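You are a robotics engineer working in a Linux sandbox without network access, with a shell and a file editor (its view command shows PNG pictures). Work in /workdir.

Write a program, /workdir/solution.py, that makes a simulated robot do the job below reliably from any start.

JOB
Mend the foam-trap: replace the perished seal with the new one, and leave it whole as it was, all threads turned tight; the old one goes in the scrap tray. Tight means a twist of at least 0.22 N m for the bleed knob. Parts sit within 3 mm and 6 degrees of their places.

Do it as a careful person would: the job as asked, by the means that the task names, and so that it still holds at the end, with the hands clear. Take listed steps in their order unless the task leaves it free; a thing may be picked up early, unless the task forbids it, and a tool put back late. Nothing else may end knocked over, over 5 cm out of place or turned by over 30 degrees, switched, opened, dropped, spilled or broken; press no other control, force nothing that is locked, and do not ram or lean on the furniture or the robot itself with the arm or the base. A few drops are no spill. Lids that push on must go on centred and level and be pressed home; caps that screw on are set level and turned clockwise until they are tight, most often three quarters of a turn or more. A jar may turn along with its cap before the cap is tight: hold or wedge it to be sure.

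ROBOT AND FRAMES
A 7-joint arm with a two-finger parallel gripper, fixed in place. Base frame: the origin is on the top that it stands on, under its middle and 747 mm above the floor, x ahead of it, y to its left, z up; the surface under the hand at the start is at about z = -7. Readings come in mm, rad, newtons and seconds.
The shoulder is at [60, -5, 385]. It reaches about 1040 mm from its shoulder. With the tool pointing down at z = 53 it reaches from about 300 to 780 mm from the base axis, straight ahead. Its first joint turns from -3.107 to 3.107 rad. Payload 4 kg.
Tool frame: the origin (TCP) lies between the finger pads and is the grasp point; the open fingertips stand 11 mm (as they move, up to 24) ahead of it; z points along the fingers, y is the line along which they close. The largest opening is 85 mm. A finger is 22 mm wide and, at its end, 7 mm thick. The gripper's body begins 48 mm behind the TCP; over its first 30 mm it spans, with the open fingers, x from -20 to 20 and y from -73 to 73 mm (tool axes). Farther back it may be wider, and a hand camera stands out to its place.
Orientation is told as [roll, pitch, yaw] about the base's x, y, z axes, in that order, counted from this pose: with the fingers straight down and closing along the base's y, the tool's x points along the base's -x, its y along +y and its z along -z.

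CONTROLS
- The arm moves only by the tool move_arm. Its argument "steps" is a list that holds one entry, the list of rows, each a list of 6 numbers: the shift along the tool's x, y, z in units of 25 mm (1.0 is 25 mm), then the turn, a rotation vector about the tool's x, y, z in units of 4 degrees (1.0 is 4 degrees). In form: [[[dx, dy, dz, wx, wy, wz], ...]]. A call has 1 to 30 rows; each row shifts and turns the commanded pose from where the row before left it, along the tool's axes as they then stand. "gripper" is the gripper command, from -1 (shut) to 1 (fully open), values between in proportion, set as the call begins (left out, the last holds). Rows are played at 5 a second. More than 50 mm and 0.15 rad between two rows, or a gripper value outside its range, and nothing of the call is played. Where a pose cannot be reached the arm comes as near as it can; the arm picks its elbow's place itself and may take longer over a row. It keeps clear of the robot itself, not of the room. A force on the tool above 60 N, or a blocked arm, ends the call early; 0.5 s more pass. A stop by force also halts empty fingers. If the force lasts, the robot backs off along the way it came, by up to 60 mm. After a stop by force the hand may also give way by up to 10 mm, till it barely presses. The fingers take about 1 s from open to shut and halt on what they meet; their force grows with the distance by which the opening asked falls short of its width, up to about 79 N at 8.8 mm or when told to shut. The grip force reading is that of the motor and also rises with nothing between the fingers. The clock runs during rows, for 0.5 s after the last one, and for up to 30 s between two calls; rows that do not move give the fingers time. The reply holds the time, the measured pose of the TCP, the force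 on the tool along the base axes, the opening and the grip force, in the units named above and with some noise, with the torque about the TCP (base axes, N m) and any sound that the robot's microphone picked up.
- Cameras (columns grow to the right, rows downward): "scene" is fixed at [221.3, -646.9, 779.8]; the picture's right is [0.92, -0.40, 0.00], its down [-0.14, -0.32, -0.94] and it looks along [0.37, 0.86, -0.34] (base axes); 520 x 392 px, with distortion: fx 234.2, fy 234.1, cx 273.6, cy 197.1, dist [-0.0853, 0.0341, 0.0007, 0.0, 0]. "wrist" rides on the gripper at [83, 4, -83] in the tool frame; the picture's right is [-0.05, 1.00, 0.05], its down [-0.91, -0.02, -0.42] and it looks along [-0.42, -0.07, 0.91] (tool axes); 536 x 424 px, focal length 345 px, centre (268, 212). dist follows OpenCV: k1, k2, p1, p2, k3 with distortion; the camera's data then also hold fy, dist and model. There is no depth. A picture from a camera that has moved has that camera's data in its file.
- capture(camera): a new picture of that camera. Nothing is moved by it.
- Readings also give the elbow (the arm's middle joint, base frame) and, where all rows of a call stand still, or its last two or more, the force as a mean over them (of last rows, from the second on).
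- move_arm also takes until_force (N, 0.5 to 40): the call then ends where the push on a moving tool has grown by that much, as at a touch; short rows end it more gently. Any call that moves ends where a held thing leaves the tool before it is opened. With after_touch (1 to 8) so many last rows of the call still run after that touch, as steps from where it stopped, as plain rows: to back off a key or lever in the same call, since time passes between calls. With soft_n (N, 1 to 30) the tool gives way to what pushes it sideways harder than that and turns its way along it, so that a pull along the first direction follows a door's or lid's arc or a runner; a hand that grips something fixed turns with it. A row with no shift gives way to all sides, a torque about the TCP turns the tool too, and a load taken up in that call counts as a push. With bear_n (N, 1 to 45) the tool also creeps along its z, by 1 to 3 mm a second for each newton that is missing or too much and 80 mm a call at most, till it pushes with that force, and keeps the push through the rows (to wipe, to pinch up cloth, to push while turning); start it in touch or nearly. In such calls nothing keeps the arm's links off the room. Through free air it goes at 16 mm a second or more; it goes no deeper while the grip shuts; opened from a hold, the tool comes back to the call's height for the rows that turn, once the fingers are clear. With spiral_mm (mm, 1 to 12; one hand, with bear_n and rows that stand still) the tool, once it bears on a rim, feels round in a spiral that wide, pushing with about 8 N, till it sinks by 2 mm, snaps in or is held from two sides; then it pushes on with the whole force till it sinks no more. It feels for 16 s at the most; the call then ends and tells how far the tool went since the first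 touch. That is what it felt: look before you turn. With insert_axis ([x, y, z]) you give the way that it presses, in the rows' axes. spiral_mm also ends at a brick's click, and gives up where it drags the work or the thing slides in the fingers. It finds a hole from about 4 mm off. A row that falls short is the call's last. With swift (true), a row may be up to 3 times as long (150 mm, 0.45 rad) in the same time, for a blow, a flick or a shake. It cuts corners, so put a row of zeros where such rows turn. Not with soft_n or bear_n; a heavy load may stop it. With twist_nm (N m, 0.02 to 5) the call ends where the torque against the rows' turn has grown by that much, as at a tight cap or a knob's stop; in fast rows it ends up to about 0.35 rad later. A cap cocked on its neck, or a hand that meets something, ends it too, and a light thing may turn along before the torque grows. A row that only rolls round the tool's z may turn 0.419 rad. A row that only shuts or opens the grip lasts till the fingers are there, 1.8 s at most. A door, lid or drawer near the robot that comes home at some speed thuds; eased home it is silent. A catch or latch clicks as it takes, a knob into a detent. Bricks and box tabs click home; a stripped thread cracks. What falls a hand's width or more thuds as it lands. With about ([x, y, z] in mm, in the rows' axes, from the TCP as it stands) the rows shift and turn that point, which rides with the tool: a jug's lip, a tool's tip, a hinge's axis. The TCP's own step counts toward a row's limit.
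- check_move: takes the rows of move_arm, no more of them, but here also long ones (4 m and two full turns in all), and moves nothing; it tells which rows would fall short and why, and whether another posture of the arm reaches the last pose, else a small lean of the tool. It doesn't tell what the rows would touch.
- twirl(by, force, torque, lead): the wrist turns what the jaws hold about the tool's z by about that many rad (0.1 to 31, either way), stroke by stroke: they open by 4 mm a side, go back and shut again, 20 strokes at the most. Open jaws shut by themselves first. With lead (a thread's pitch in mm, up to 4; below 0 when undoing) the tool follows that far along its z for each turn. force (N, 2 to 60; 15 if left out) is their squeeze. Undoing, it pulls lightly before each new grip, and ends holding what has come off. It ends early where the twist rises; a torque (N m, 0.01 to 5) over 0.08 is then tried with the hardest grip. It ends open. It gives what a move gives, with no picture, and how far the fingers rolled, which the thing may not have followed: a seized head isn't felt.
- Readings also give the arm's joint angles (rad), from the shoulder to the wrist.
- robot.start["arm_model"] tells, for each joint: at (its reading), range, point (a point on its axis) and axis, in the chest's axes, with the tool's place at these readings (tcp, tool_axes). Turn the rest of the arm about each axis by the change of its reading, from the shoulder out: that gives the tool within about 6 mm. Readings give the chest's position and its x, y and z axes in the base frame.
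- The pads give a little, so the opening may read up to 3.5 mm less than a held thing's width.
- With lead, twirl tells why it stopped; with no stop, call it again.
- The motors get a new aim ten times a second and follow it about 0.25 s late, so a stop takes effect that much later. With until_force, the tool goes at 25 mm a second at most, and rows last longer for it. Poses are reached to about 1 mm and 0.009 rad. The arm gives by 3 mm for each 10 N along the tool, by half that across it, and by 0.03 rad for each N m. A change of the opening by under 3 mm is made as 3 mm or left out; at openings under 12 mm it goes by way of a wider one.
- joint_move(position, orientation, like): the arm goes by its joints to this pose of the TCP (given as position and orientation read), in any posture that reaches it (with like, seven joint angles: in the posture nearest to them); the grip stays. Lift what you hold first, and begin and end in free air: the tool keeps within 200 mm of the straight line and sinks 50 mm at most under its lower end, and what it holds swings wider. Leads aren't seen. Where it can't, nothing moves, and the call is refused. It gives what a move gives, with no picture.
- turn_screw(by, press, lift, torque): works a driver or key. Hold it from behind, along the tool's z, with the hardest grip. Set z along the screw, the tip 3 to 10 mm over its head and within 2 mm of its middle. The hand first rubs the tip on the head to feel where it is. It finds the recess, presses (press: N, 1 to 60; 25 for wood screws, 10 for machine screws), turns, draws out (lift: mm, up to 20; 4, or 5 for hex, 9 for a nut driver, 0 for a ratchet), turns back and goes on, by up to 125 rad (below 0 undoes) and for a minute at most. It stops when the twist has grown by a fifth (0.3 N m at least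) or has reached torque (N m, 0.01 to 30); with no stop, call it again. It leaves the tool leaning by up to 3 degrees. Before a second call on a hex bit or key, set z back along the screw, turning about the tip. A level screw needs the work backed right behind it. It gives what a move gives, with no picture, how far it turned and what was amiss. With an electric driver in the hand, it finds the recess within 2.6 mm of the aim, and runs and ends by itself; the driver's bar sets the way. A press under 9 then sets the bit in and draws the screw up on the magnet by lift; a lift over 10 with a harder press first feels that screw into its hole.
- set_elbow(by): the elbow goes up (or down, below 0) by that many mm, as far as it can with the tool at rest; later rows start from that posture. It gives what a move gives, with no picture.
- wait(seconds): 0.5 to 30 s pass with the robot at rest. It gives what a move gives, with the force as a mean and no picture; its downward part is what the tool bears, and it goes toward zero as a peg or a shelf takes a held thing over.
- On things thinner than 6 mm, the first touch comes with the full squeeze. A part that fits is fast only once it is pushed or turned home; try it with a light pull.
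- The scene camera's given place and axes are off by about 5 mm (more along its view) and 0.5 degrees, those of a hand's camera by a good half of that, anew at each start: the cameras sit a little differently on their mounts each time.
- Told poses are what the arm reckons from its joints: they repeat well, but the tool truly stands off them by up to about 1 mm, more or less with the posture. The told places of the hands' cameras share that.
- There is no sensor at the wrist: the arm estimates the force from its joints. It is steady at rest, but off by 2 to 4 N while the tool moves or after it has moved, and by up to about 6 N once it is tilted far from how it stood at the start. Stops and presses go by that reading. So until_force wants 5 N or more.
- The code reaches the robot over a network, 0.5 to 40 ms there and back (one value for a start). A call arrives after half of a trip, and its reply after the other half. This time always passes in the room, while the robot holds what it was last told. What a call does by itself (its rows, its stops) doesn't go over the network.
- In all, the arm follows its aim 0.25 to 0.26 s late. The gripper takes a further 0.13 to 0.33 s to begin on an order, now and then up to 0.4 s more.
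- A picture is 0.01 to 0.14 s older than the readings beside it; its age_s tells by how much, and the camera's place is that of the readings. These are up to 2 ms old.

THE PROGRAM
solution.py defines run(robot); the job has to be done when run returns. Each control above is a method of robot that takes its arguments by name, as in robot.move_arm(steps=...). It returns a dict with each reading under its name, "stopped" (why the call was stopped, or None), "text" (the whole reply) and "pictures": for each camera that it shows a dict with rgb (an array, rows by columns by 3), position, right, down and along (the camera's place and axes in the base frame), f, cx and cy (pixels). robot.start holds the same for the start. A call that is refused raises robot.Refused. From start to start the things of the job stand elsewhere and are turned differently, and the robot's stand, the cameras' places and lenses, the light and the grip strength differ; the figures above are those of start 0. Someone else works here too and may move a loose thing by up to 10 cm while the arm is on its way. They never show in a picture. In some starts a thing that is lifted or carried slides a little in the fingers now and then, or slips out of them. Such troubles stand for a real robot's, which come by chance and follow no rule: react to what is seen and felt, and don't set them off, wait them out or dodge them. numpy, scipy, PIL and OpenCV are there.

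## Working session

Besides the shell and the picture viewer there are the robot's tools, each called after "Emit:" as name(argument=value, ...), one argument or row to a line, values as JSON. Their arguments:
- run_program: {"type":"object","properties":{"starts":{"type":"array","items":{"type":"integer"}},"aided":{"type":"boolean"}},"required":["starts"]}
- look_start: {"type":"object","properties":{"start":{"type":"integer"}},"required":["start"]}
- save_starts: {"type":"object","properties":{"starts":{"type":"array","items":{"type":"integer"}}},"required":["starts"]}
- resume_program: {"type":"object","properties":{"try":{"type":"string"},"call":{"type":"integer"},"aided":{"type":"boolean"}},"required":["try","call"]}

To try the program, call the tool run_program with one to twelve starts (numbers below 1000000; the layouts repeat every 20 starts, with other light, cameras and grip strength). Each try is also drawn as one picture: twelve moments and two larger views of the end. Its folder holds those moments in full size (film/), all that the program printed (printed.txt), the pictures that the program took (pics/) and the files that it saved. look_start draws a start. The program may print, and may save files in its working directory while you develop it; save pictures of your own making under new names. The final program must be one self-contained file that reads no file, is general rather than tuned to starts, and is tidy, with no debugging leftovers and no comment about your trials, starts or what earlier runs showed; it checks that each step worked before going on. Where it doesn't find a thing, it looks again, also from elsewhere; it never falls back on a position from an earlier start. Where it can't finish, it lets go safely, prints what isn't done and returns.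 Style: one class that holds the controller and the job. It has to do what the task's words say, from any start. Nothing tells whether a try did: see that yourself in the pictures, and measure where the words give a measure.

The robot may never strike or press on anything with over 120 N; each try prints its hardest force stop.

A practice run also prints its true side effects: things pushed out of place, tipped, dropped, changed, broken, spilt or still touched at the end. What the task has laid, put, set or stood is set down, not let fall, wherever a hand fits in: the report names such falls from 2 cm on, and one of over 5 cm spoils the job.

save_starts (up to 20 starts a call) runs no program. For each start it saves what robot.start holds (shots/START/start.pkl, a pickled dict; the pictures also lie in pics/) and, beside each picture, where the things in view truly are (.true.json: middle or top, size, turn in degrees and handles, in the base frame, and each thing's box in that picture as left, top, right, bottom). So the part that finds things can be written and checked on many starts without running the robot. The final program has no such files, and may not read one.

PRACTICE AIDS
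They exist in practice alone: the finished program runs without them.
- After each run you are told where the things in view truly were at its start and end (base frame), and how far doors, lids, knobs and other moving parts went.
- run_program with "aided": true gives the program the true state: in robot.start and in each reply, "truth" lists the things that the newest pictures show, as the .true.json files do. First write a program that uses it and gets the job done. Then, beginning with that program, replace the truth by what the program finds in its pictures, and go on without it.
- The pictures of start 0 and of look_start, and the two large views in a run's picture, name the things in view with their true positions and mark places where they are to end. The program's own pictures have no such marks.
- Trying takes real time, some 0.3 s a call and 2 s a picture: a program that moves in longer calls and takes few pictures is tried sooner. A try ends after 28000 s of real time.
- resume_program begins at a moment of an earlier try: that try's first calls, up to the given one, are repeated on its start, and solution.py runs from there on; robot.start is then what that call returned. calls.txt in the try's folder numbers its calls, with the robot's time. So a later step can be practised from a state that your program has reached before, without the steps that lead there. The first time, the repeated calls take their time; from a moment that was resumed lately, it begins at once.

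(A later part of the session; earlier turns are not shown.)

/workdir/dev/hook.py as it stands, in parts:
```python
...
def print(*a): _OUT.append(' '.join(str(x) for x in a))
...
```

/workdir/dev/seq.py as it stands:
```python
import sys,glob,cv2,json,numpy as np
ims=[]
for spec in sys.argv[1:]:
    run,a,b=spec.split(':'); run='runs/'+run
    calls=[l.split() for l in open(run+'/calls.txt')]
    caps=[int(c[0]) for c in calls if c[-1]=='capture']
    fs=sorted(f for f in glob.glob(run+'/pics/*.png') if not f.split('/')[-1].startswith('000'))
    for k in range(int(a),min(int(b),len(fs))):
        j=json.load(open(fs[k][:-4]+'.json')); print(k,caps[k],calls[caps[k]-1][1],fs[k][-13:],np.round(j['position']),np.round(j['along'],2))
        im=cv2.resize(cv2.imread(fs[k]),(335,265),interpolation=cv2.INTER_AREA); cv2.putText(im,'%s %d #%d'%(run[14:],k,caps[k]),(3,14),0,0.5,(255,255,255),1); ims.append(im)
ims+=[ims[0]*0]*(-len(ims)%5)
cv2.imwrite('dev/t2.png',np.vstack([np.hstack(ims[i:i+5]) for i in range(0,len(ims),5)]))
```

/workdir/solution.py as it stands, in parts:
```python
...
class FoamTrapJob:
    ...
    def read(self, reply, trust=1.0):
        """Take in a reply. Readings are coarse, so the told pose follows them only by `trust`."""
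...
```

Emit:
run_program(
  starts=[70000,70001,70002,70003,70004,70005,70006,70007,70008,70009,70010,70011],
)

```text
start 70000: the program ran to its end; ended at 757 s after 229 calls; force stops 0; side effects: none; picture: runs/061_start70000/film.png
truly, at the start (base frame, mm): seal middle [587.0, 12.0, -1.0], turned 163.0 degrees; float middle [415.0, 131.0, 84.0], turned 4.0 degrees; sight tube middle [415.0, 131.0, 98.0], turned 4.0 degrees; top plate middle [415.0, 131.0, 156.0], turned 4.0 degrees; bleed knob middle [415.0, 131.0, 176.0], turned 4.0 degrees; scrap tray top [594.0, 191.0, -3.0], turned 63.0 degrees
truly, at the end (base frame, mm): seal middle [416.0, 132.0, 57.0], turned 168.0 degrees; float middle [415.0, 133.0, 84.0], turned 4.0 degrees; sight tube middle [415.0, 131.0, 98.0], turned 4.0 degrees; top plate middle [416.0, 131.0, 156.0], turned 5.0 degrees; bleed knob middle [415.0, 131.0, 176.0], turned -137.0 degrees; perished seal middle [593.0, 193.0, 3.0], turned 75.0 degrees; scrap tray top [594.0, 191.0, -3.0], turned 63.0 degrees; scrap tray middle [594.0, 191.0, 5.0], turned 63.0 degrees; leaflet middle [140.0, 322.0, 125.0], turned 7.0 degrees
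The foam-trap is mended.

start 70001: the program ran to its end; ended at 713 s after 229 calls; force stops 0; side effects: none; picture: runs/061_start70001/film.png
truly, at the start (base frame, mm): seal middle [390.0, 554.0, 2.0], turned -82.0 degrees; float middle [297.0, 369.0, 87.0], turned 39.0 degrees; sight tube middle [297.0, 369.0, 101.0], turned 39.0 degrees; top plate middle [297.0, 369.0, 159.0], turned 39.0 degrees; bleed knob middle [297.0, 369.0, 180.0], turned 90.0 degrees; scrap tray top [535.0, 475.0, 0.0], turned 9.0 degrees
truly, at the end (base frame, mm): float middle [297.0, 370.0, 87.0], turned 39.0 degrees; sight tube middle [298.0, 369.0, 101.0], turned 39.0 degrees; top plate middle [297.0, 369.0, 159.0], turned 39.0 degrees; bleed knob middle [297.0, 369.0, 179.0], turned -35.0 degrees; perished seal middle [534.0, 477.0, 6.0], turned 84.0 degrees; scrap tray top [536.0, 475.0, 0.0], turned 9.0 degrees; leaflet middle [2.0, 399.0, 129.0], turned 40.0 degrees
The foam-trap is mended.

start 70002: the program ran to its end; ended at 762 s after 245 calls; force stops 0; side effects: none; picture: runs/061_start70002/film.png
truly, at the start (base frame, mm): seal middle [495.0, 177.0, -4.0], turned 170.0 degrees; float middle [398.0, 291.0, 81.0], turned 11.0 degrees; sight tube middle [398.0, 291.0, 95.0], turned 11.0 degrees; top plate middle [398.0, 291.0, 153.0], turned 11.0 degrees; bleed knob middle [398.0, 291.0, 173.0], turned 11.0 degrees; perished seal middle [398.0, 291.0, 54.0], turned 11.0 degrees; scrap tray top [637.0, 437.0, -6.0], turned 24.0 degrees
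truly, at the end (base frame, mm): seal middle [399.0, 291.0, 54.0], turned 160.0 degrees; float middle [399.0, 290.0, 81.0], turned 10.0 degrees; sight tube middle [399.0, 291.0, 95.0], turned 10.0 degrees; top plate middle [399.0, 291.0, 153.0], turned 12.0 degrees; bleed knob middle [398.0, 291.0, 173.0], turned -131.0 degrees; perished seal middle [637.0, 439.0, 0.0], turned 79.0 degrees; scrap tray top [637.0, 437.0, -6.0], turned 24.0 degrees
The foam-trap is mended.

start 70003: the program ran to its end; ended at 716 s after 237 calls; force stops 0; side effects: none; picture: runs/061_start70003/film.png
truly, at the start (base frame, mm): seal middle [546.0, 102.0, 3.0], turned -111.0 degrees; float middle [440.0, 267.0, 88.0], turned 12.0 degrees; sight tube middle [440.0, 267.0, 102.0], turned 12.0 degrees; top plate middle [440.0, 267.0, 160.0], turned 12.0 degrees; bleed knob middle [440.0, 267.0, 182.0], turned -144.0 degrees; perished seal middle [440.0, 267.0, 61.0], turned 12.0 degrees; scrap tray top [689.0, 307.0, 1.0], turned 171.0 degrees
truly, at the end (base frame, mm): float middle [440.0, 266.0, 88.0], turned -2.0 degrees; sight tube middle [441.0, 266.0, 102.0], turned 12.0 degrees; top plate middle [441.0, 267.0, 160.0], turned -2.0 degrees; bleed knob middle [440.0, 267.0, 180.0], turned -114.0 degrees; perished seal middle [689.0, 310.0, 7.0], turned 60.0 degrees; scrap tray top [689.0, 307.0, 1.0], turned 171.0 degrees
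The foam-trap is mended.

start 70004: the program ran to its end; ended at 768 s after 231 calls; force stops 0; side effects: none; picture: runs/061_start70004/film.png
truly, at the start (base frame, mm): seal middle [92.0, -435.0, 5.0], turned -178.0 degrees; float middle [135.0, -311.0, 90.0], turned -84.0 degrees; sight tube middle [135.0, -311.0, 104.0], turned -84.0 degrees; top plate middle [135.0, -311.0, 162.0], turned -84.0 degrees; bleed knob middle [135.0, -311.0, 182.0], turned -84.0 degrees; scrap tray top [214.0, -545.0, 3.0], turned -121.0 degrees
truly, at the end (base frame, mm): float middle [135.0, -311.0, 90.0], turned -98.0 degrees; sight tube middle [135.0, -311.0, 104.0], turned -86.0 degrees; top plate middle [135.0, -311.0, 162.0], turned 60.0 degrees; bleed knob middle [135.0, -311.0, 182.0], turned 148.0 degrees; perished seal middle [217.0, -544.0, 9.0], turned -81.0 degrees; scrap tray top [215.0, -545.0, 3.0], turned -121.0 degrees; scrap tray middle [215.0, -545.0, 12.0], turned -121.0 degrees
The foam-trap is mended.

start 70005: the program ran to its end; ended at 717 s after 239 calls; force stops 0; side effects: none; picture: runs/061_start70005/film.png
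truly, at the start (base frame, mm): seal middle [501.0, 141.0, -4.0], turned -147.0 degrees; float middle [331.0, 197.0, 81.0], turned -6.0 degrees; sight tube middle [331.0, 197.0, 95.0], turned -6.0 degrees; top plate middle [331.0, 197.0, 153.0], turned -6.0 degrees; bleed knob middle [331.0, 197.0, 175.0], turned 67.0 degrees; scrap tray top [622.0, 243.0, -6.0], turned 18.0 degrees; leaflet middle [168.0, 443.0, 123.0], turned -7.0 degrees
truly, at the end (base frame, mm): seal middle [331.0, 197.0, 54.0], turned -128.0 degrees; float middle [330.0, 197.0, 81.0], turned 13.0 degrees; sight tube middle [330.0, 197.0, 95.0], turned -88.0 degrees; top plate middle [331.0, 197.0, 153.0], turned -6.0 degrees; bleed knob middle [331.0, 197.0, 173.0], turned -71.0 degrees; perished seal middle [622.0, 244.0, 0.0], turned -48.0 degrees; scrap tray top [622.0, 243.0, -6.0], turned 18.0 degrees; leaflet middle [168.0, 443.0, 123.0], turned -7.0 degrees
The foam-trap is mended.

start 70006: the program ran to its end; ended at 698 s after 230 calls; force stops 0; side effects: none; picture: runs/061_start70006/film.png
truly, at the start (base frame, mm): seal middle [265.0, -503.0, 6.0], turned -172.0 degrees; float middle [194.0, -307.0, 91.0], turned -89.0 degrees; sight tube middle [194.0, -307.0, 105.0], turned -89.0 degrees; top plate middle [194.0, -307.0, 163.0], turned -89.0 degrees; bleed knob middle [194.0, -307.0, 184.0], turned 38.0 degrees; scrap tray top [151.0, -544.0, 4.0], turned 81.0 degrees
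truly, at the end (base frame, mm): float middle [194.0, -308.0, 91.0], turned -89.0 degrees; sight tube middle [195.0, -308.0, 105.0], turned -90.0 degrees; top plate middle [194.0, -308.0, 163.0], turned 54.0 degrees; bleed knob middle [194.0, -307.0, 183.0], turned 118.0 degrees; scrap tray middle [151.0, -544.0, 12.0], turned 81.0 degrees
The foam-trap is mended.

start 70007: the program ran to its end; ended at 762 s after 224 calls; force stops 0; side effects: none; picture: runs/061_start70007/film.png
truly, at the start (base frame, mm): seal middle [535.0, 301.0, -1.0], turned 42.0 degrees; float middle [399.0, 179.0, 84.0], turned 9.0 degrees; sight tube middle [399.0, 179.0, 98.0], turned 9.0 degrees; top plate middle [399.0, 179.0, 156.0], turned 9.0 degrees; bleed knob middle [399.0, 179.0, 176.0], turned 9.0 degrees; perished seal middle [399.0, 179.0, 57.0], turned 9.0 degrees; scrap tray top [642.0, 260.0, -3.0], turned -71.0 degrees; scrap tray middle [642.0, 260.0, 5.0], turned -71.0 degrees
truly, at the end (base frame, mm): seal middle [399.0, 180.0, 57.0], turned -35.0 degrees; float middle [400.0, 179.0, 84.0], turned 9.0 degrees; sight tube middle [399.0, 179.0, 98.0], turned 9.0 degrees; top plate middle [400.0, 179.0, 156.0], turned -5.0 degrees; bleed knob middle [399.0, 179.0, 176.0], turned -115.0 degrees; perished seal middle [642.0, 263.0, 3.0], turned 48.0 degrees; scrap tray top [643.0, 260.0, -3.0], turned -71.0 degrees
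The foam-trap is mended.

start 70008: the program ran to its end; ended at 752 s after 231 calls; force stops 0; side effects: none; picture: runs/061_start70008/film.png
truly, at the start (base frame, mm): seal middle [-10.0, -534.0, 4.0], turned 32.0 degrees; float middle [132.0, -331.0, 89.0], turned -94.0 degrees; sight tube middle [132.0, -331.0, 103.0], turned -94.0 degrees; top plate middle [132.0, -331.0, 161.0], turned -94.0 degrees; bleed knob middle [132.0, -331.0, 181.0], turned -94.0 degrees; perished seal middle [132.0, -331.0, 62.0], turned -94.0 degrees; scrap tray top [156.0, -657.0, 2.0], turned -123.0 degrees
truly, at the end (base frame, mm): seal middle [132.0, -331.0, 62.0], turned 38.0 degrees; float middle [132.0, -332.0, 89.0], turned -95.0 degrees; sight tube middle [133.0, -331.0, 103.0], turned -94.0 degrees; top plate middle [133.0, -332.0, 161.0], turned -94.0 degrees; bleed knob middle [132.0, -331.0, 181.0], turned -178.0 degrees; perished seal middle [159.0, -655.0, 8.0], turned -56.0 degrees; scrap tray top [155.0, -658.0, 2.0], turned -123.0 degrees
The foam-trap is mended.

start 70009: the program ran to its end; ended at 739 s after 221 calls; force stops 0; side effects: none; picture: runs/061_start70009/film.png
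truly, at the start (base frame, mm): seal middle [671.0, -25.0, -2.0], turned 150.0 degrees; float middle [442.0, 81.0, 83.0], turned -11.0 degrees; sight tube middle [442.0, 81.0, 97.0], turned -11.0 degrees; top plate middle [442.0, 81.0, 155.0], turned -11.0 degrees; bleed knob middle [442.0, 81.0, 174.0], turned -11.0 degrees; perished seal middle [442.0, 81.0, 56.0], turned -11.0 degrees; scrap tray top [633.0, 110.0, -4.0], turned 127.0 degrees; leaflet middle [205.0, 301.0, 124.0], turned -9.0 degrees
truly, at the end (base frame, mm): seal middle [442.0, 81.0, 56.0], turned 136.0 degrees; float middle [441.0, 80.0, 83.0], turned -11.0 degrees; sight tube middle [442.0, 80.0, 97.0], turned -12.0 degrees; top plate middle [442.0, 81.0, 155.0], turned -12.0 degrees; bleed knob middle [442.0, 81.0, 175.0], turned -140.0 degrees; perished seal middle [633.0, 112.0, 2.0], turned 3.0 degrees; scrap tray top [634.0, 111.0, -4.0], turned 127.0 degrees; scrap tray middle [634.0, 111.0, 4.0], turned 127.0 degrees; leaflet middle [205.0, 301.0, 124.0], turned -9.0 degrees
The foam-trap is mended.

start 70010: the program ran to its end; ended at 727 s after 225 calls; force stops 0; side effects: none; picture: runs/061_start70010/film.png
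truly, at the start (base frame, mm): seal middle [567.0, -94.0, 0.0], turned -70.0 degrees; float middle [483.0, 45.0, 85.0], turned -7.0 degrees; sight tube middle [483.0, 45.0, 99.0], turned -7.0 degrees; top plate middle [483.0, 45.0, 157.0], turned -7.0 degrees; bleed knob middle [483.0, 45.0, 177.0], turned 122.0 degrees; scrap tray top [782.0, -43.0, -2.0], turned 23.0 degrees
truly, at the end (base frame, mm): float middle [483.0, 45.0, 85.0], turned -21.0 degrees; sight tube middle [483.0, 46.0, 99.0], turned -7.0 degrees; top plate middle [484.0, 46.0, 157.0], turned -7.0 degrees; bleed knob middle [483.0, 45.0, 177.0], turned 150.0 degrees; perished seal middle [783.0, -41.0, 4.0], turned 55.0 degrees; scrap tray top [782.0, -43.0, -2.0], turned 23.0 degrees
The foam-trap is mended.

start 70011: the program ran to its end; ended at 785 s after 237 calls; force stops 0; side effects: none; picture: runs/061_start70011/film.png
truly, at the start (base frame, mm): seal middle [566.0, 222.0, -2.0], turned -99.0 degrees; float middle [413.0, 346.0, 83.0], turned 12.0 degrees; sight tube middle [413.0, 346.0, 97.0], turned 12.0 degrees; top plate middle [413.0, 346.0, 155.0], turned 12.0 degrees; bleed knob middle [413.0, 346.0, 176.0], turned -164.0 degrees; scrap tray top [626.0, 398.0, -4.0], turned 6.0 degrees; scrap tray middle [626.0, 398.0, 5.0], turned 6.0 degrees
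truly, at the end (base frame, mm): float middle [412.0, 347.0, 83.0], turned 75.0 degrees; sight tube middle [413.0, 346.0, 97.0], turned 12.0 degrees; top plate middle [413.0, 347.0, 155.0], turned 11.0 degrees; bleed knob middle [413.0, 346.0, 175.0], turned -141.0 degrees; perished seal middle [629.0, 397.0, 2.0], turned 5.0 degrees; scrap tray top [627.0, 398.0, -4.0], turned 6.0 degrees; leaflet middle [205.0, 484.0, 125.0], turned 18.0 degrees; scrap tray middle [627.0, 398.0, 5.0], turned 6.0 degrees
The foam-trap is mended.
```

```bash
cd /workdir && md5sum solution.py dev/final_v60.py && cat > dev/endchk.py <<'E'
import sys,glob,cv2,json,numpy as np
run='runs/'+sys.argv[1]
fs=sorted(f for f in glob.glob(run+'/pics/*_wrist.png'))
print(len(fs))
fs=fs[-20:]
ims=[]
for f in fs:
    im=cv2.resize(cv2.imread(f),(335,265),interpolation=cv2.INTER_AREA); cv2.putText(im,f[-13:-10],(3,14),0,0.5,(255,255,255),1); ims.append(im)
cv2.imwrite('dev/t2.png',np.vstack([np.hstack(ims[i:i+5]) for i in range(0,len(ims),5)]))
E
python dev/seq.py 061_start70006:22:32
```

```text
c6f8c34af1ce96a1aeeb14a0b9d9bad6  solution.py
c6f8c34af1ce96a1aeeb14a0b9d9bad6  dev/final_v60.py
22 106 355.5 128_wrist.png [ 128. -546.  189.] [-0.02 -0.04 -1.  ]
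23 110 363.7 132_wrist.png [ 128. -546.  176.] [-0.02 -0.04 -1.  ]
24 114 368.2 136_wrist.png [ 239. -503.  172.] [-0.02 -0.04 -1.  ]
25 122 376.9 145_wrist.png [ 167. -308.  344.] [-0.02 -0.04 -1.  ]
26 129 389.7 152_wrist.png [ 167. -308.  230.] [-0.02 -0.04 -1.  ]
27 134 395.7 157_wrist.png [ 360. -514.  202.] [-0.01 -0.04 -1.  ]
28 141 405.6 165_wrist.png [ 170. -308.  369.] [-0.02 -0.04 -1.  ]
29 148 419.6 173_wrist.png [ 170. -308.  274.] [-0.02 -0.04 -1.  ]
30 153 429.0 178_wrist.png [ 517. -401.  237.] [-0.32  0.32 -0.89]
31 160 438.2 185_wrist.png [ 227. -382.  405.] [-0.14  0.43 -0.89]
```

View /workdir/dev/t2.png

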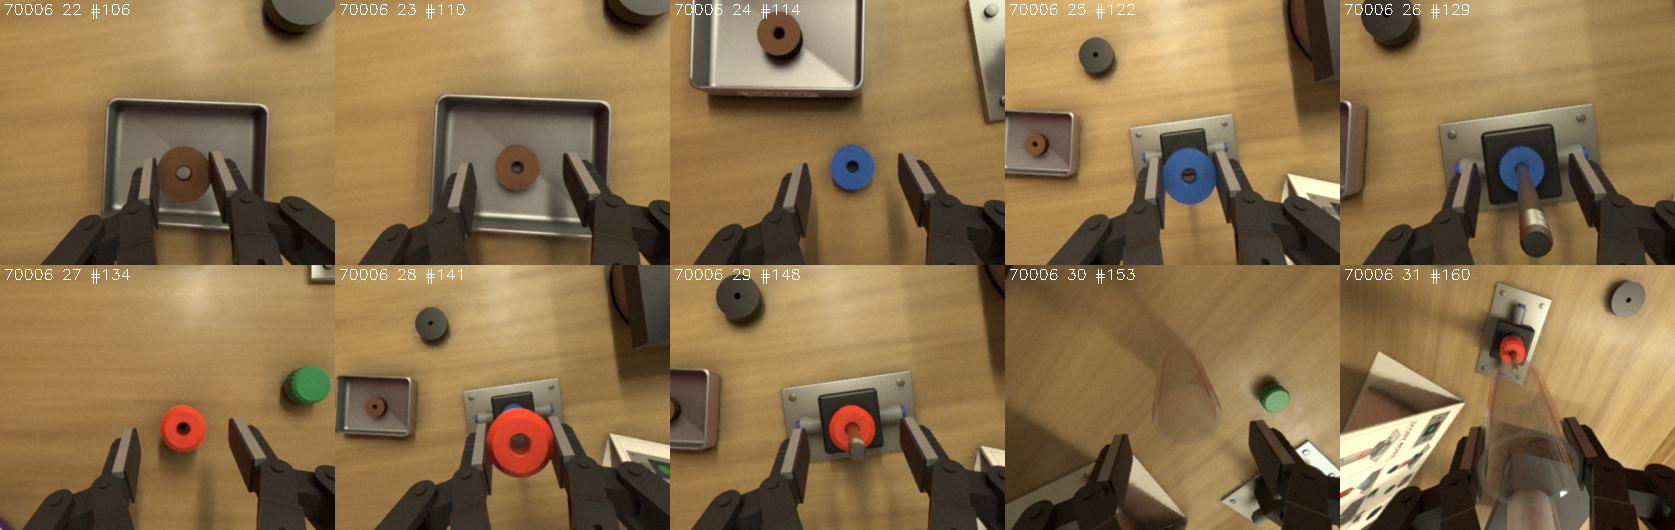

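View /workdir/runs/061_start70006/film.png

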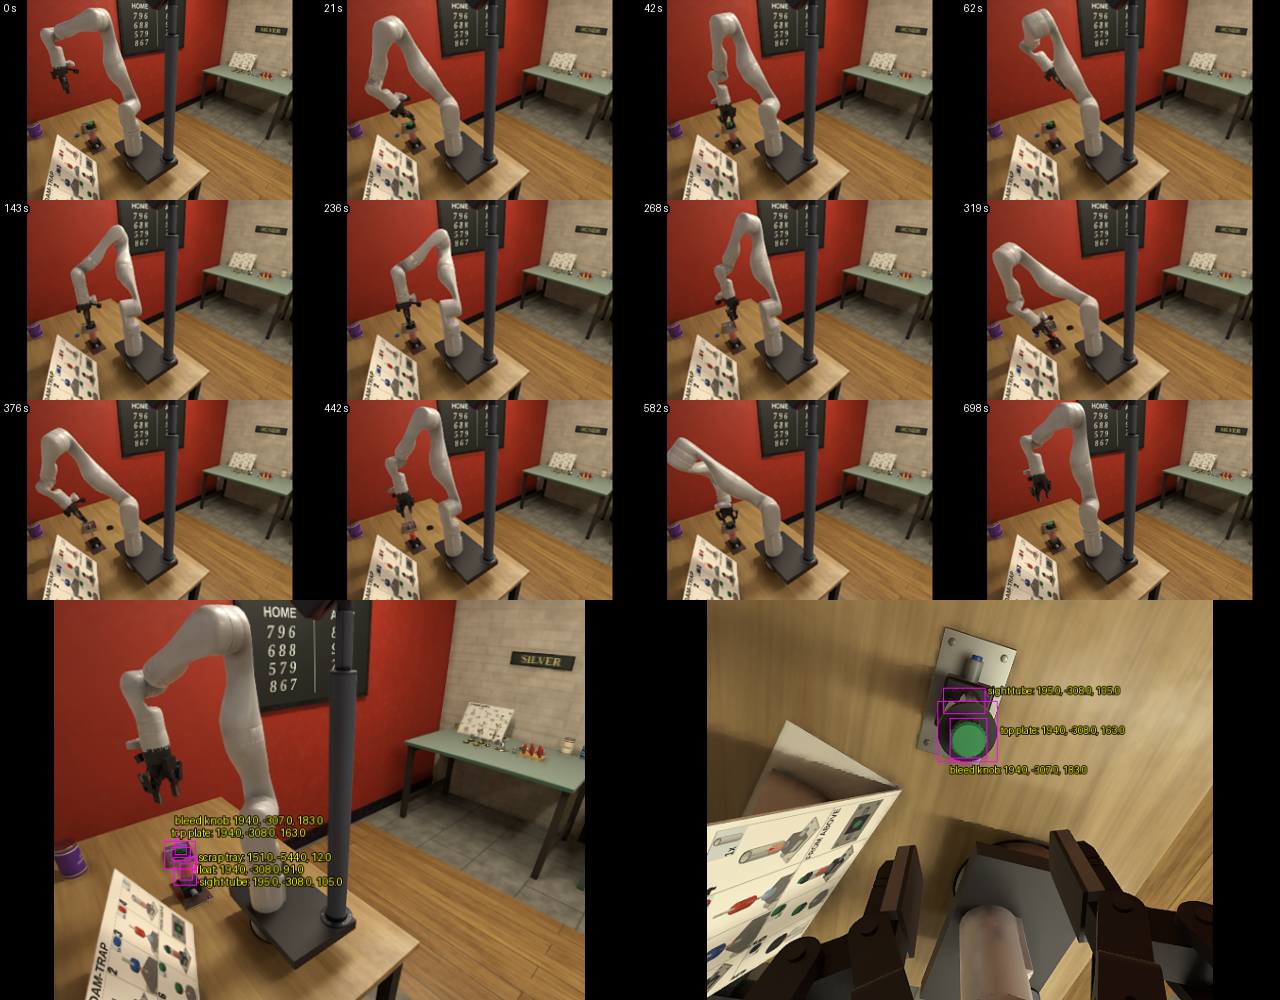

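Emit:
run_program(
  starts=[70012,70013,70014,70015,70016,70017,70018,70019,900012,900018,900011,900004],
)

```text
start 70012: the program ran to its end; ended at 734 s after 233 calls; force stops 0; side effects: none; picture: runs/062_start70012/film.png
truly, at the start (base frame, mm): seal middle [144.0, 574.0, 2.0], turned -62.0 degrees; float middle [30.0, 414.0, 87.0], turned 57.0 degrees; sight tube middle [30.0, 414.0, 101.0], turned 57.0 degrees; top plate middle [30.0, 414.0, 159.0], turned 57.0 degrees; bleed knob middle [30.0, 414.0, 180.0], turned 160.0 degrees; perished seal middle [30.0, 414.0, 60.0], turned 57.0 degrees; scrap tray top [277.0, 664.0, 0.0], turned 12.0 degrees
truly, at the end (base frame, mm): seal middle [30.0, 414.0, 60.0], turned -36.0 degrees; float middle [30.0, 414.0, 87.0], turned 57.0 degrees; sight tube middle [30.0, 414.0, 101.0], turned 57.0 degrees; top plate middle [31.0, 414.0, 159.0], turned 62.0 degrees; bleed knob middle [30.0, 414.0, 179.0], turned -146.0 degrees; perished seal middle [278.0, 663.0, 6.0], turned -51.0 degrees; scrap tray top [277.0, 665.0, 0.0], turned 12.0 degrees; leaflet middle [-287.0, 356.0, 128.0], turned 60.0 degrees
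The foam-trap is mended.

start 70013: the program ran to its end; ended at 744 s after 224 calls; force stops 0; side effects: none; picture: runs/062_start70013/film.png
truly, at the start (base frame, mm): seal middle [494.0, 361.0, -3.0], turned -137.0 degrees; float middle [354.0, 290.0, 82.0], turned 10.0 degrees; sight tube middle [354.0, 290.0, 96.0], turned 10.0 degrees; top plate middle [354.0, 290.0, 154.0], turned 10.0 degrees; bleed knob middle [354.0, 290.0, 174.0], turned 142.0 degrees; perished seal middle [354.0, 290.0, 55.0], turned 10.0 degrees; scrap tray top [538.0, 204.0, -5.0], turned -164.0 degrees; leaflet middle [-62.0, 501.0, 124.0], turned 20.0 degrees
truly, at the end (base frame, mm): seal middle [354.0, 291.0, 55.0], turned -132.0 degrees; float middle [354.0, 291.0, 82.0], turned 10.0 degrees; sight tube middle [353.0, 290.0, 96.0], turned 11.0 degrees; top plate middle [353.0, 290.0, 154.0], turned 11.0 degrees; bleed knob middle [354.0, 290.0, 174.0], turned -160.0 degrees; perished seal middle [542.0, 206.0, 1.0], turned 3.0 degrees; scrap tray top [539.0, 204.0, -5.0], turned -164.0 degrees; scrap tray middle [539.0, 204.0, 4.0], turned -164.0 degrees
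The foam-trap is mended.

start 70014: the program ran to its end; ended at 720 s after 223 calls; force stops 0; side effects: none; picture: runs/062_start70014/film.png
truly, at the start (base frame, mm): seal middle [594.0, 130.0, 3.0], turned 1.0 degrees; float middle [426.0, 190.0, 88.0], turned -8.0 degrees; sight tube middle [426.0, 190.0, 102.0], turned -8.0 degrees; top plate middle [426.0, 190.0, 160.0], turned -8.0 degrees; bleed knob middle [426.0, 190.0, 182.0], turned -9.0 degrees; perished seal middle [426.0, 190.0, 61.0], turned -8.0 degrees; scrap tray top [756.0, 115.0, 1.0], turned -13.0 degrees
truly, at the end (base frame, mm): float middle [426.0, 189.0, 88.0], turned -23.0 degrees; sight tube middle [427.0, 189.0, 102.0], turned -8.0 degrees; top plate middle [426.0, 189.0, 160.0], turned -9.0 degrees; bleed knob middle [426.0, 190.0, 180.0], turned -137.0 degrees; perished seal middle [755.0, 118.0, 7.0], turned 46.0 degrees; scrap tray top [756.0, 115.0, 1.0], turned -13.0 degrees
The foam-trap is mended.

start 70015: the program ran to its end; ended at 790 s after 244 calls; force stops 0; side effects: none; picture: runs/062_start70015/film.png
truly, at the start (base frame, mm): seal middle [425.0, 69.0, -1.0], turned 97.0 degrees; float middle [350.0, 210.0, 84.0], turned -4.0 degrees; sight tube middle [350.0, 210.0, 98.0], turned -4.0 degrees; top plate middle [350.0, 210.0, 156.0], turned -4.0 degrees; bleed knob middle [350.0, 210.0, 176.0], turned -4.0 degrees; scrap tray top [624.0, 61.0, -3.0], turned -36.0 degrees
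truly, at the end (base frame, mm): float middle [349.0, 211.0, 84.0], turned -4.0 degrees; sight tube middle [350.0, 211.0, 98.0], turned -3.0 degrees; top plate middle [350.0, 211.0, 156.0], turned -3.0 degrees; bleed knob middle [350.0, 210.0, 176.0], turned -139.0 degrees; perished seal middle [623.0, 59.0, 3.0], turned -109.0 degrees; scrap tray top [624.0, 61.0, -3.0], turned -36.0 degrees; leaflet middle [154.0, 433.0, 125.0], turned 3.0 degrees
The foam-trap is mended.

start 70016: the program ran to its end; ended at 700 s after 224 calls; force stops 0; side effects: none; picture: runs/062_start70016/film.png
truly, at the start (base frame, mm): seal middle [623.0, 261.0, 5.0], turned -161.0 degrees; float middle [374.0, 166.0, 90.0], turned 13.0 degrees; sight tube middle [374.0, 166.0, 104.0], turned 13.0 degrees; top plate middle [374.0, 166.0, 162.0], turned 13.0 degrees; bleed knob middle [374.0, 166.0, 184.0], turned -136.0 degrees; perished seal middle [374.0, 166.0, 63.0], turned 13.0 degrees; scrap tray top [710.0, 167.0, 3.0], turned -2.0 degrees
truly, at the end (base frame, mm): seal middle [374.0, 167.0, 63.0], turned -158.0 degrees; float middle [374.0, 166.0, 90.0], turned -34.0 degrees; sight tube middle [375.0, 166.0, 104.0], turned 13.0 degrees; top plate middle [374.0, 166.0, 162.0], turned 99.0 degrees; bleed knob middle [374.0, 166.0, 182.0], turned -65.0 degrees; perished seal middle [707.0, 170.0, 9.0], turned 55.0 degrees; scrap tray top [711.0, 167.0, 3.0], turned -2.0 degrees
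The foam-trap is mended.

start 70017: the program ran to its end; ended at 764 s after 230 calls; force stops 0; side effects: none; picture: runs/062_start70017/film.png
truly, at the start (base frame, mm): seal middle [582.0, 299.0, -4.0], turned -172.0 degrees; float middle [429.0, 200.0, 81.0], turned 6.0 degrees; sight tube middle [429.0, 200.0, 95.0], turned 6.0 degrees; top plate middle [429.0, 200.0, 153.0], turned 6.0 degrees; bleed knob middle [429.0, 200.0, 173.0], turned 6.0 degrees; scrap tray top [701.0, 164.0, -6.0], turned -29.0 degrees
truly, at the end (base frame, mm): float middle [429.0, 200.0, 81.0], turned 7.0 degrees; sight tube middle [428.0, 200.0, 95.0], turned 10.0 degrees; top plate middle [429.0, 200.0, 153.0], turned -33.0 degrees; bleed knob middle [429.0, 200.0, 173.0], turned -135.0 degrees; perished seal middle [701.0, 166.0, 0.0], turned 38.0 degrees; scrap tray top [701.0, 164.0, -6.0], turned -29.0 degrees
The foam-trap is mended.

start 70018: the program ran to its end; ended at 696 s after 223 calls; force stops 0; side effects: none; picture: runs/062_start70018/film.png
truly, at the start (base frame, mm): seal middle [257.0, 453.0, -1.0], turned -63.0 degrees; float middle [270.0, 569.0, 84.0], turned -84.0 degrees; sight tube middle [270.0, 569.0, 98.0], turned -84.0 degrees; top plate middle [270.0, 569.0, 156.0], turned -84.0 degrees; bleed knob middle [270.0, 569.0, 178.0], turned -5.0 degrees; perished seal middle [270.0, 569.0, 57.0], turned -84.0 degrees; scrap tray top [290.0, 331.0, -3.0], turned 10.0 degrees
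truly, at the end (base frame, mm): seal middle [270.0, 569.0, 57.0], turned -32.0 degrees; float middle [270.0, 569.0, 84.0], turned -124.0 degrees; sight tube middle [270.0, 569.0, 98.0], turned -80.0 degrees; top plate middle [270.0, 569.0, 156.0], turned -84.0 degrees; bleed knob middle [270.0, 569.0, 176.0], turned 147.0 degrees; perished seal middle [290.0, 331.0, 3.0], turned -98.0 degrees; scrap tray top [290.0, 331.0, -3.0], turned 10.0 degrees; scrap tray middle [290.0, 331.0, 6.0], turned 10.0 degrees
The foam-trap is mended.

start 70019: the program ran to its end; ended at 758 s after 226 calls; force stops 0; side effects: none; picture: runs/062_start70019/film.png
truly, at the start (base frame, mm): seal middle [562.0, 9.0, 4.0], turned 43.0 degrees; float middle [584.0, 176.0, 89.0], turned -134.0 degrees; sight tube middle [584.0, 176.0, 103.0], turned -134.0 degrees; top plate middle [584.0, 176.0, 161.0], turned -134.0 degrees; bleed knob middle [584.0, 176.0, 181.0], turned -134.0 degrees; scrap tray top [410.0, 89.0, 2.0], turned -139.0 degrees
truly, at the end (base frame, mm): float middle [583.0, 175.0, 89.0], turned -134.0 degrees; sight tube middle [584.0, 176.0, 103.0], turned -134.0 degrees; top plate middle [584.0, 176.0, 161.0], turned -132.0 degrees; bleed knob middle [584.0, 176.0, 181.0], turned 49.0 degrees; perished seal middle [412.0, 87.0, 8.0], turned -111.0 degrees; scrap tray top [410.0, 89.0, 2.0], turned -139.0 degrees; scrap tray middle [410.0, 89.0, 11.0], turned -139.0 degrees
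The foam-trap is mended.

start 900012: the program ran to its end; ended at 757 s after 246 calls; force stops 0; side effects: none; picture: runs/062_start900012/film.png
truly, at the start (base frame, mm): seal middle [144.0, 574.0, 2.0], turned -63.0 degrees; float middle [31.0, 414.0, 87.0], turned 57.0 degrees; sight tube middle [31.0, 414.0, 101.0], turned 57.0 degrees; top plate middle [31.0, 414.0, 159.0], turned 57.0 degrees; bleed knob middle [31.0, 414.0, 180.0], turned 160.0 degrees; perished seal middle [31.0, 414.0, 60.0], turned 57.0 degrees; scrap tray top [277.0, 664.0, 0.0], turned 12.0 degrees
truly, at the end (base frame, mm): seal middle [30.0, 414.0, 60.0], turned -35.0 degrees; float middle [31.0, 415.0, 87.0], turned 48.0 degrees; sight tube middle [31.0, 414.0, 101.0], turned 58.0 degrees; top plate middle [31.0, 414.0, 159.0], turned 58.0 degrees; bleed knob middle [31.0, 414.0, 179.0], turned -162.0 degrees; perished seal middle [277.0, 667.0, 6.0], turned -51.0 degrees; scrap tray top [277.0, 665.0, 0.0], turned 12.0 degrees; leaflet middle [-287.0, 356.0, 128.0], turned 60.0 degrees
The foam-trap is mended.

start 900018: the program ran to its end; ended at 714 s after 230 calls; force stops 0; side effects: none; picture: runs/062_start900018/film.png
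truly, at the start (base frame, mm): seal middle [257.0, 453.0, -1.0], turned -63.0 degrees; float middle [270.0, 569.0, 84.0], turned -84.0 degrees; sight tube middle [270.0, 569.0, 98.0], turned -84.0 degrees; top plate middle [270.0, 569.0, 156.0], turned -84.0 degrees; bleed knob middle [270.0, 569.0, 178.0], turned -5.0 degrees; perished seal middle [270.0, 569.0, 57.0], turned -84.0 degrees; scrap tray top [290.0, 331.0, -3.0], turned 10.0 degrees
truly, at the end (base frame, mm): float middle [269.0, 570.0, 84.0], turned -126.0 degrees; sight tube middle [270.0, 569.0, 98.0], turned -83.0 degrees; top plate middle [270.0, 569.0, 156.0], turned -83.0 degrees; bleed knob middle [270.0, 569.0, 176.0], turned 148.0 degrees; perished seal middle [289.0, 334.0, 3.0], turned -97.0 degrees; scrap tray top [290.0, 331.0, -3.0], turned 10.0 degrees; scrap tray middle [290.0, 331.0, 6.0], turned 10.0 degrees
The foam-trap is mended.

start 900011: the program ran to its end; ended at 837 s after 266 calls; force stops 0; side effects: none; picture: runs/062_start900011/film.png
truly, at the start (base frame, mm): seal middle [566.0, 222.0, -2.0], turned -99.0 degrees; float middle [413.0, 346.0, 83.0], turned 12.0 degrees; sight tube middle [413.0, 346.0, 97.0], turned 12.0 degrees; top plate middle [413.0, 346.0, 155.0], turned 12.0 degrees; bleed knob middle [413.0, 346.0, 176.0], turned -164.0 degrees; perished seal middle [413.0, 346.0, 56.0], turned 12.0 degrees; scrap tray top [626.0, 398.0, -4.0], turned 6.0 degrees; leaflet middle [205.0, 484.0, 125.0], turned 18.0 degrees
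truly, at the end (base frame, mm): float middle [412.0, 347.0, 83.0], turned 99.0 degrees; sight tube middle [412.0, 346.0, 97.0], turned 12.0 degrees; top plate middle [413.0, 347.0, 155.0], turned 13.0 degrees; bleed knob middle [413.0, 346.0, 175.0], turned -149.0 degrees; perished seal middle [626.0, 402.0, 2.0], turned -54.0 degrees; scrap tray top [626.0, 398.0, -4.0], turned 6.0 degrees; leaflet middle [205.0, 484.0, 125.0], turned 18.0 degrees; scrap tray middle [626.0, 398.0, 5.0], turned 6.0 degrees
The new seal: the fingers missed it; trying again.
The foam-trap is mended.

start 900004: the program ran to its end; ended at 768 s after 231 calls; force stops 0; side effects: none; picture: runs/062_start900004/film.png
truly, at the start (base frame, mm): seal middle [92.0, -435.0, 5.0], turned -178.0 degrees; float middle [135.0, -311.0, 90.0], turned -84.0 degrees; sight tube middle [135.0, -311.0, 104.0], turned -84.0 degrees; top plate middle [135.0, -311.0, 162.0], turned -84.0 degrees; bleed knob middle [135.0, -311.0, 182.0], turned -84.0 degrees; scrap tray top [214.0, -545.0, 3.0], turned -121.0 degrees; scrap tray middle [214.0, -545.0, 12.0], turned -121.0 degrees
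truly, at the end (base frame, mm): float middle [134.0, -311.0, 90.0], turned -97.0 degrees; sight tube middle [135.0, -311.0, 104.0], turned -87.0 degrees; top plate middle [135.0, -312.0, 162.0], turned -84.0 degrees; bleed knob middle [135.0, -311.0, 182.0], turned 163.0 degrees; perished seal middle [217.0, -545.0, 9.0], turned -81.0 degrees; scrap tray top [214.0, -545.0, 3.0], turned -121.0 degrees; scrap tray middle [214.0, -545.0, 12.0], turned -121.0 degrees
The foam-trap is mended.
```

```bash
cd /workdir && python dev/seq.py 062_start900011:22:37; sed -n 100,135p runs/062_start900011/calls.txt | tr '\n' ';'
```

```text
22 105 394.1 126_wrist.png [610. 419. 172.] [-0.01 -0.03 -1.  ]
23 109 402.0 130_wrist.png [609. 419. 160.] [-0.01 -0.02 -1.  ]
24 114 407.0 135_wrist.png [558. 244. 157.] [-0.02 -0.01 -1.  ]
25 122 418.9 144_wrist.png [379. 412. 399.] [ 0.17 -0.45 -0.88]
26 126 423.2 148_wrist.png [262. 437. 506.] [-0.   -0.03 -1.  ]
27 128 427.4 150_wrist.png [537. 473. 506.] [-0.03  0.01 -1.  ]
28 130 431.5 152_wrist.png [510. 196. 506.] [ 0.02  0.01 -1.  ]
29 132 435.1 154_wrist.png [487. 348. 480.] [-0.48  0.03 -0.88]
30 134 438.4 157_wrist.png [407. 420. 479.] [-0.02 -0.48 -0.88]
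31 139 454.8 162_wrist.png [650. 194. 180.] [ 0.02  0.01 -1.  ]
32 148 470.1 172_wrist.png [403. 366. 328.] [-0.02 -0.01 -1.  ]
33 155 482.9 179_wrist.png [403. 366. 216.] [-0.02 -0.01 -1.  ]
34 161 494.9 186_wrist.png [686. 249. 187.] [ 0.02  0.02 -1.  ]
35 168 507.3 193_wrist.png [408. 364. 355.] [-0.02 -0.   -1.  ]
36 175 521.4 201_wrist.png [408. 367. 257.] [-0.02 -0.01 -1.  ]
100 384.5 s move_arm;101 386.4 s move_arm;102 390.5 s move_arm;103 391.8 s move_arm;104 394.1 s move_arm;105 394.1 s capture;106 399.8 s move_arm;107 400.9 s move_arm;108 402.0 s move_arm;109 402.0 s capture;110 403.2 s move_arm;111 403.9 s move_arm;112 406.3 s move_arm;113 407.0 s move_arm;114 407.0 s capture;115 408.5 s move_arm;116 410.0 s move_arm;117 411.1 s move_arm;118 412.4 s move_arm;119 414.1 s move_arm;120 416.9 s move_arm;121 418.9 s move_arm;122 418.9 s capture;123 419.6 s move_arm;124 420.3 s move_arm;125 423.2 s move_arm;126 423.2 s capture;127 427.4 s move_arm;128 427.4 s capture;129 431.5 s move_arm;130 431.5 s capture;131 435.1 s move_arm;132 435.1 s capture;133 438.4 s move_arm;134 438.4 s capture;135 445.2 s move_arm;
```

View /workdir/dev/t2.png

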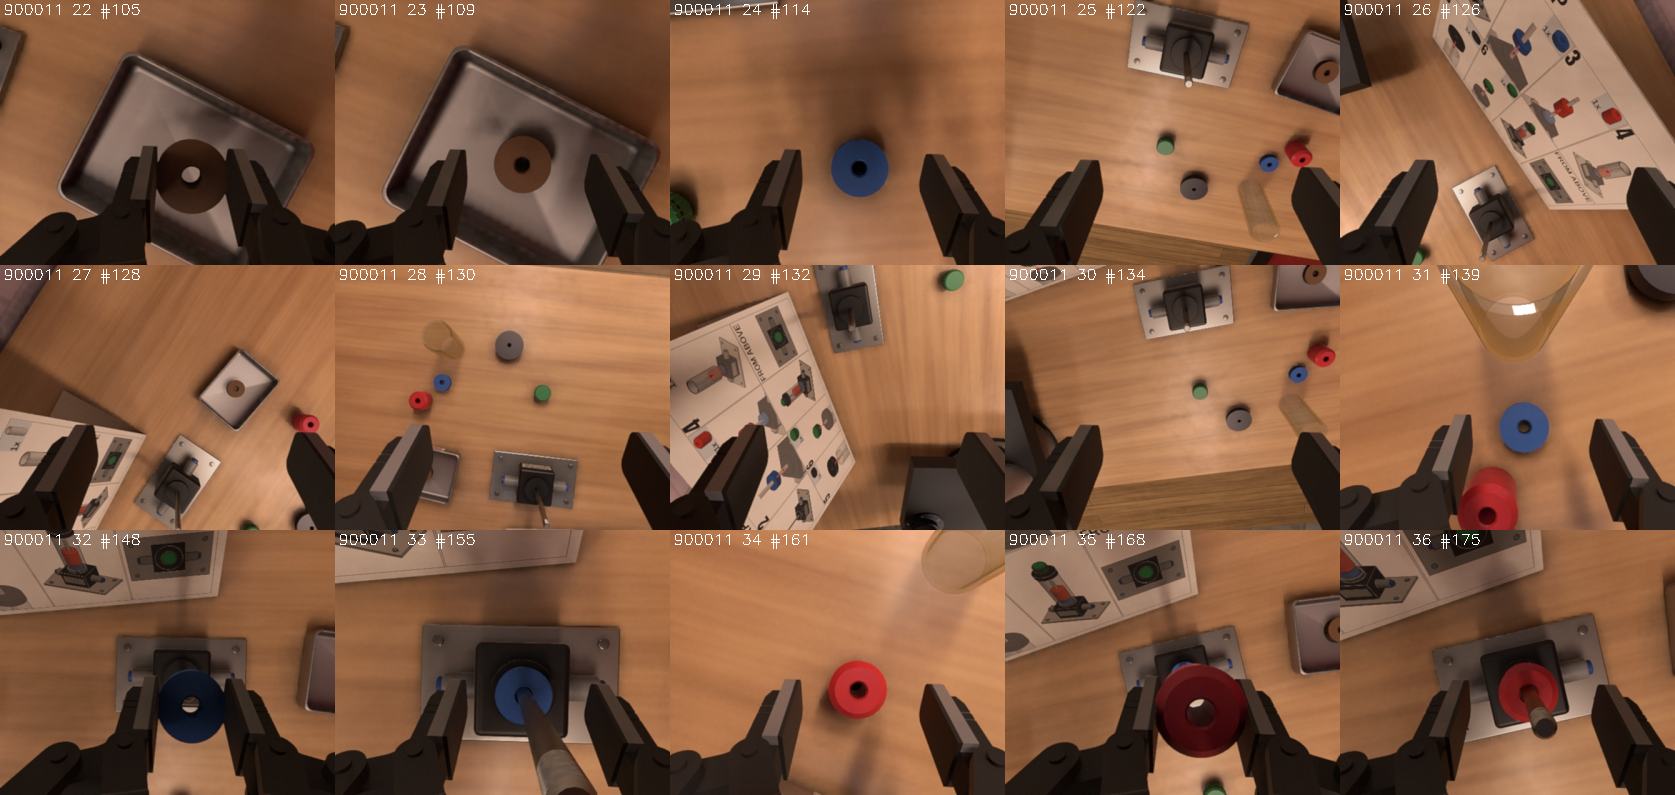

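```bash
cd /workdir && cmp solution.py runs/062_start900004/solution.py && echo "same file as tested"; python -c "import ast;t=ast.parse(open('solution.py').read());print([n.name for n in t.body if isinstance(n,ast.ClassDef)])"; grep -nE "truth|pickle|[^._]open\(|imwrite|imread|TODO|debug|trial|earlier run|start [0-9]" solution.py; grep -n "print(" solution.py; wc -l solution.py; grep -h -v "mended" runs/061_*/printed.txt runs/062_*/printed.txt | sort | uniq -c
```

```text
same file as tested
['FoamTrapJob']
1266:                print(f"The {part.name}: {setback}; trying again.")
1285:            print(f"Looking round: {setback}; trying again.")
1301:            print("The foam-trap is mended.")
1303:            print(f"Stopped: {trouble}.")
1304:            print("Not done:", ", ".join(f"{part.name} {result}" for part, _, result in steps))
1320 solution.py
      1 The new seal: the fingers missed it; trying again.
```

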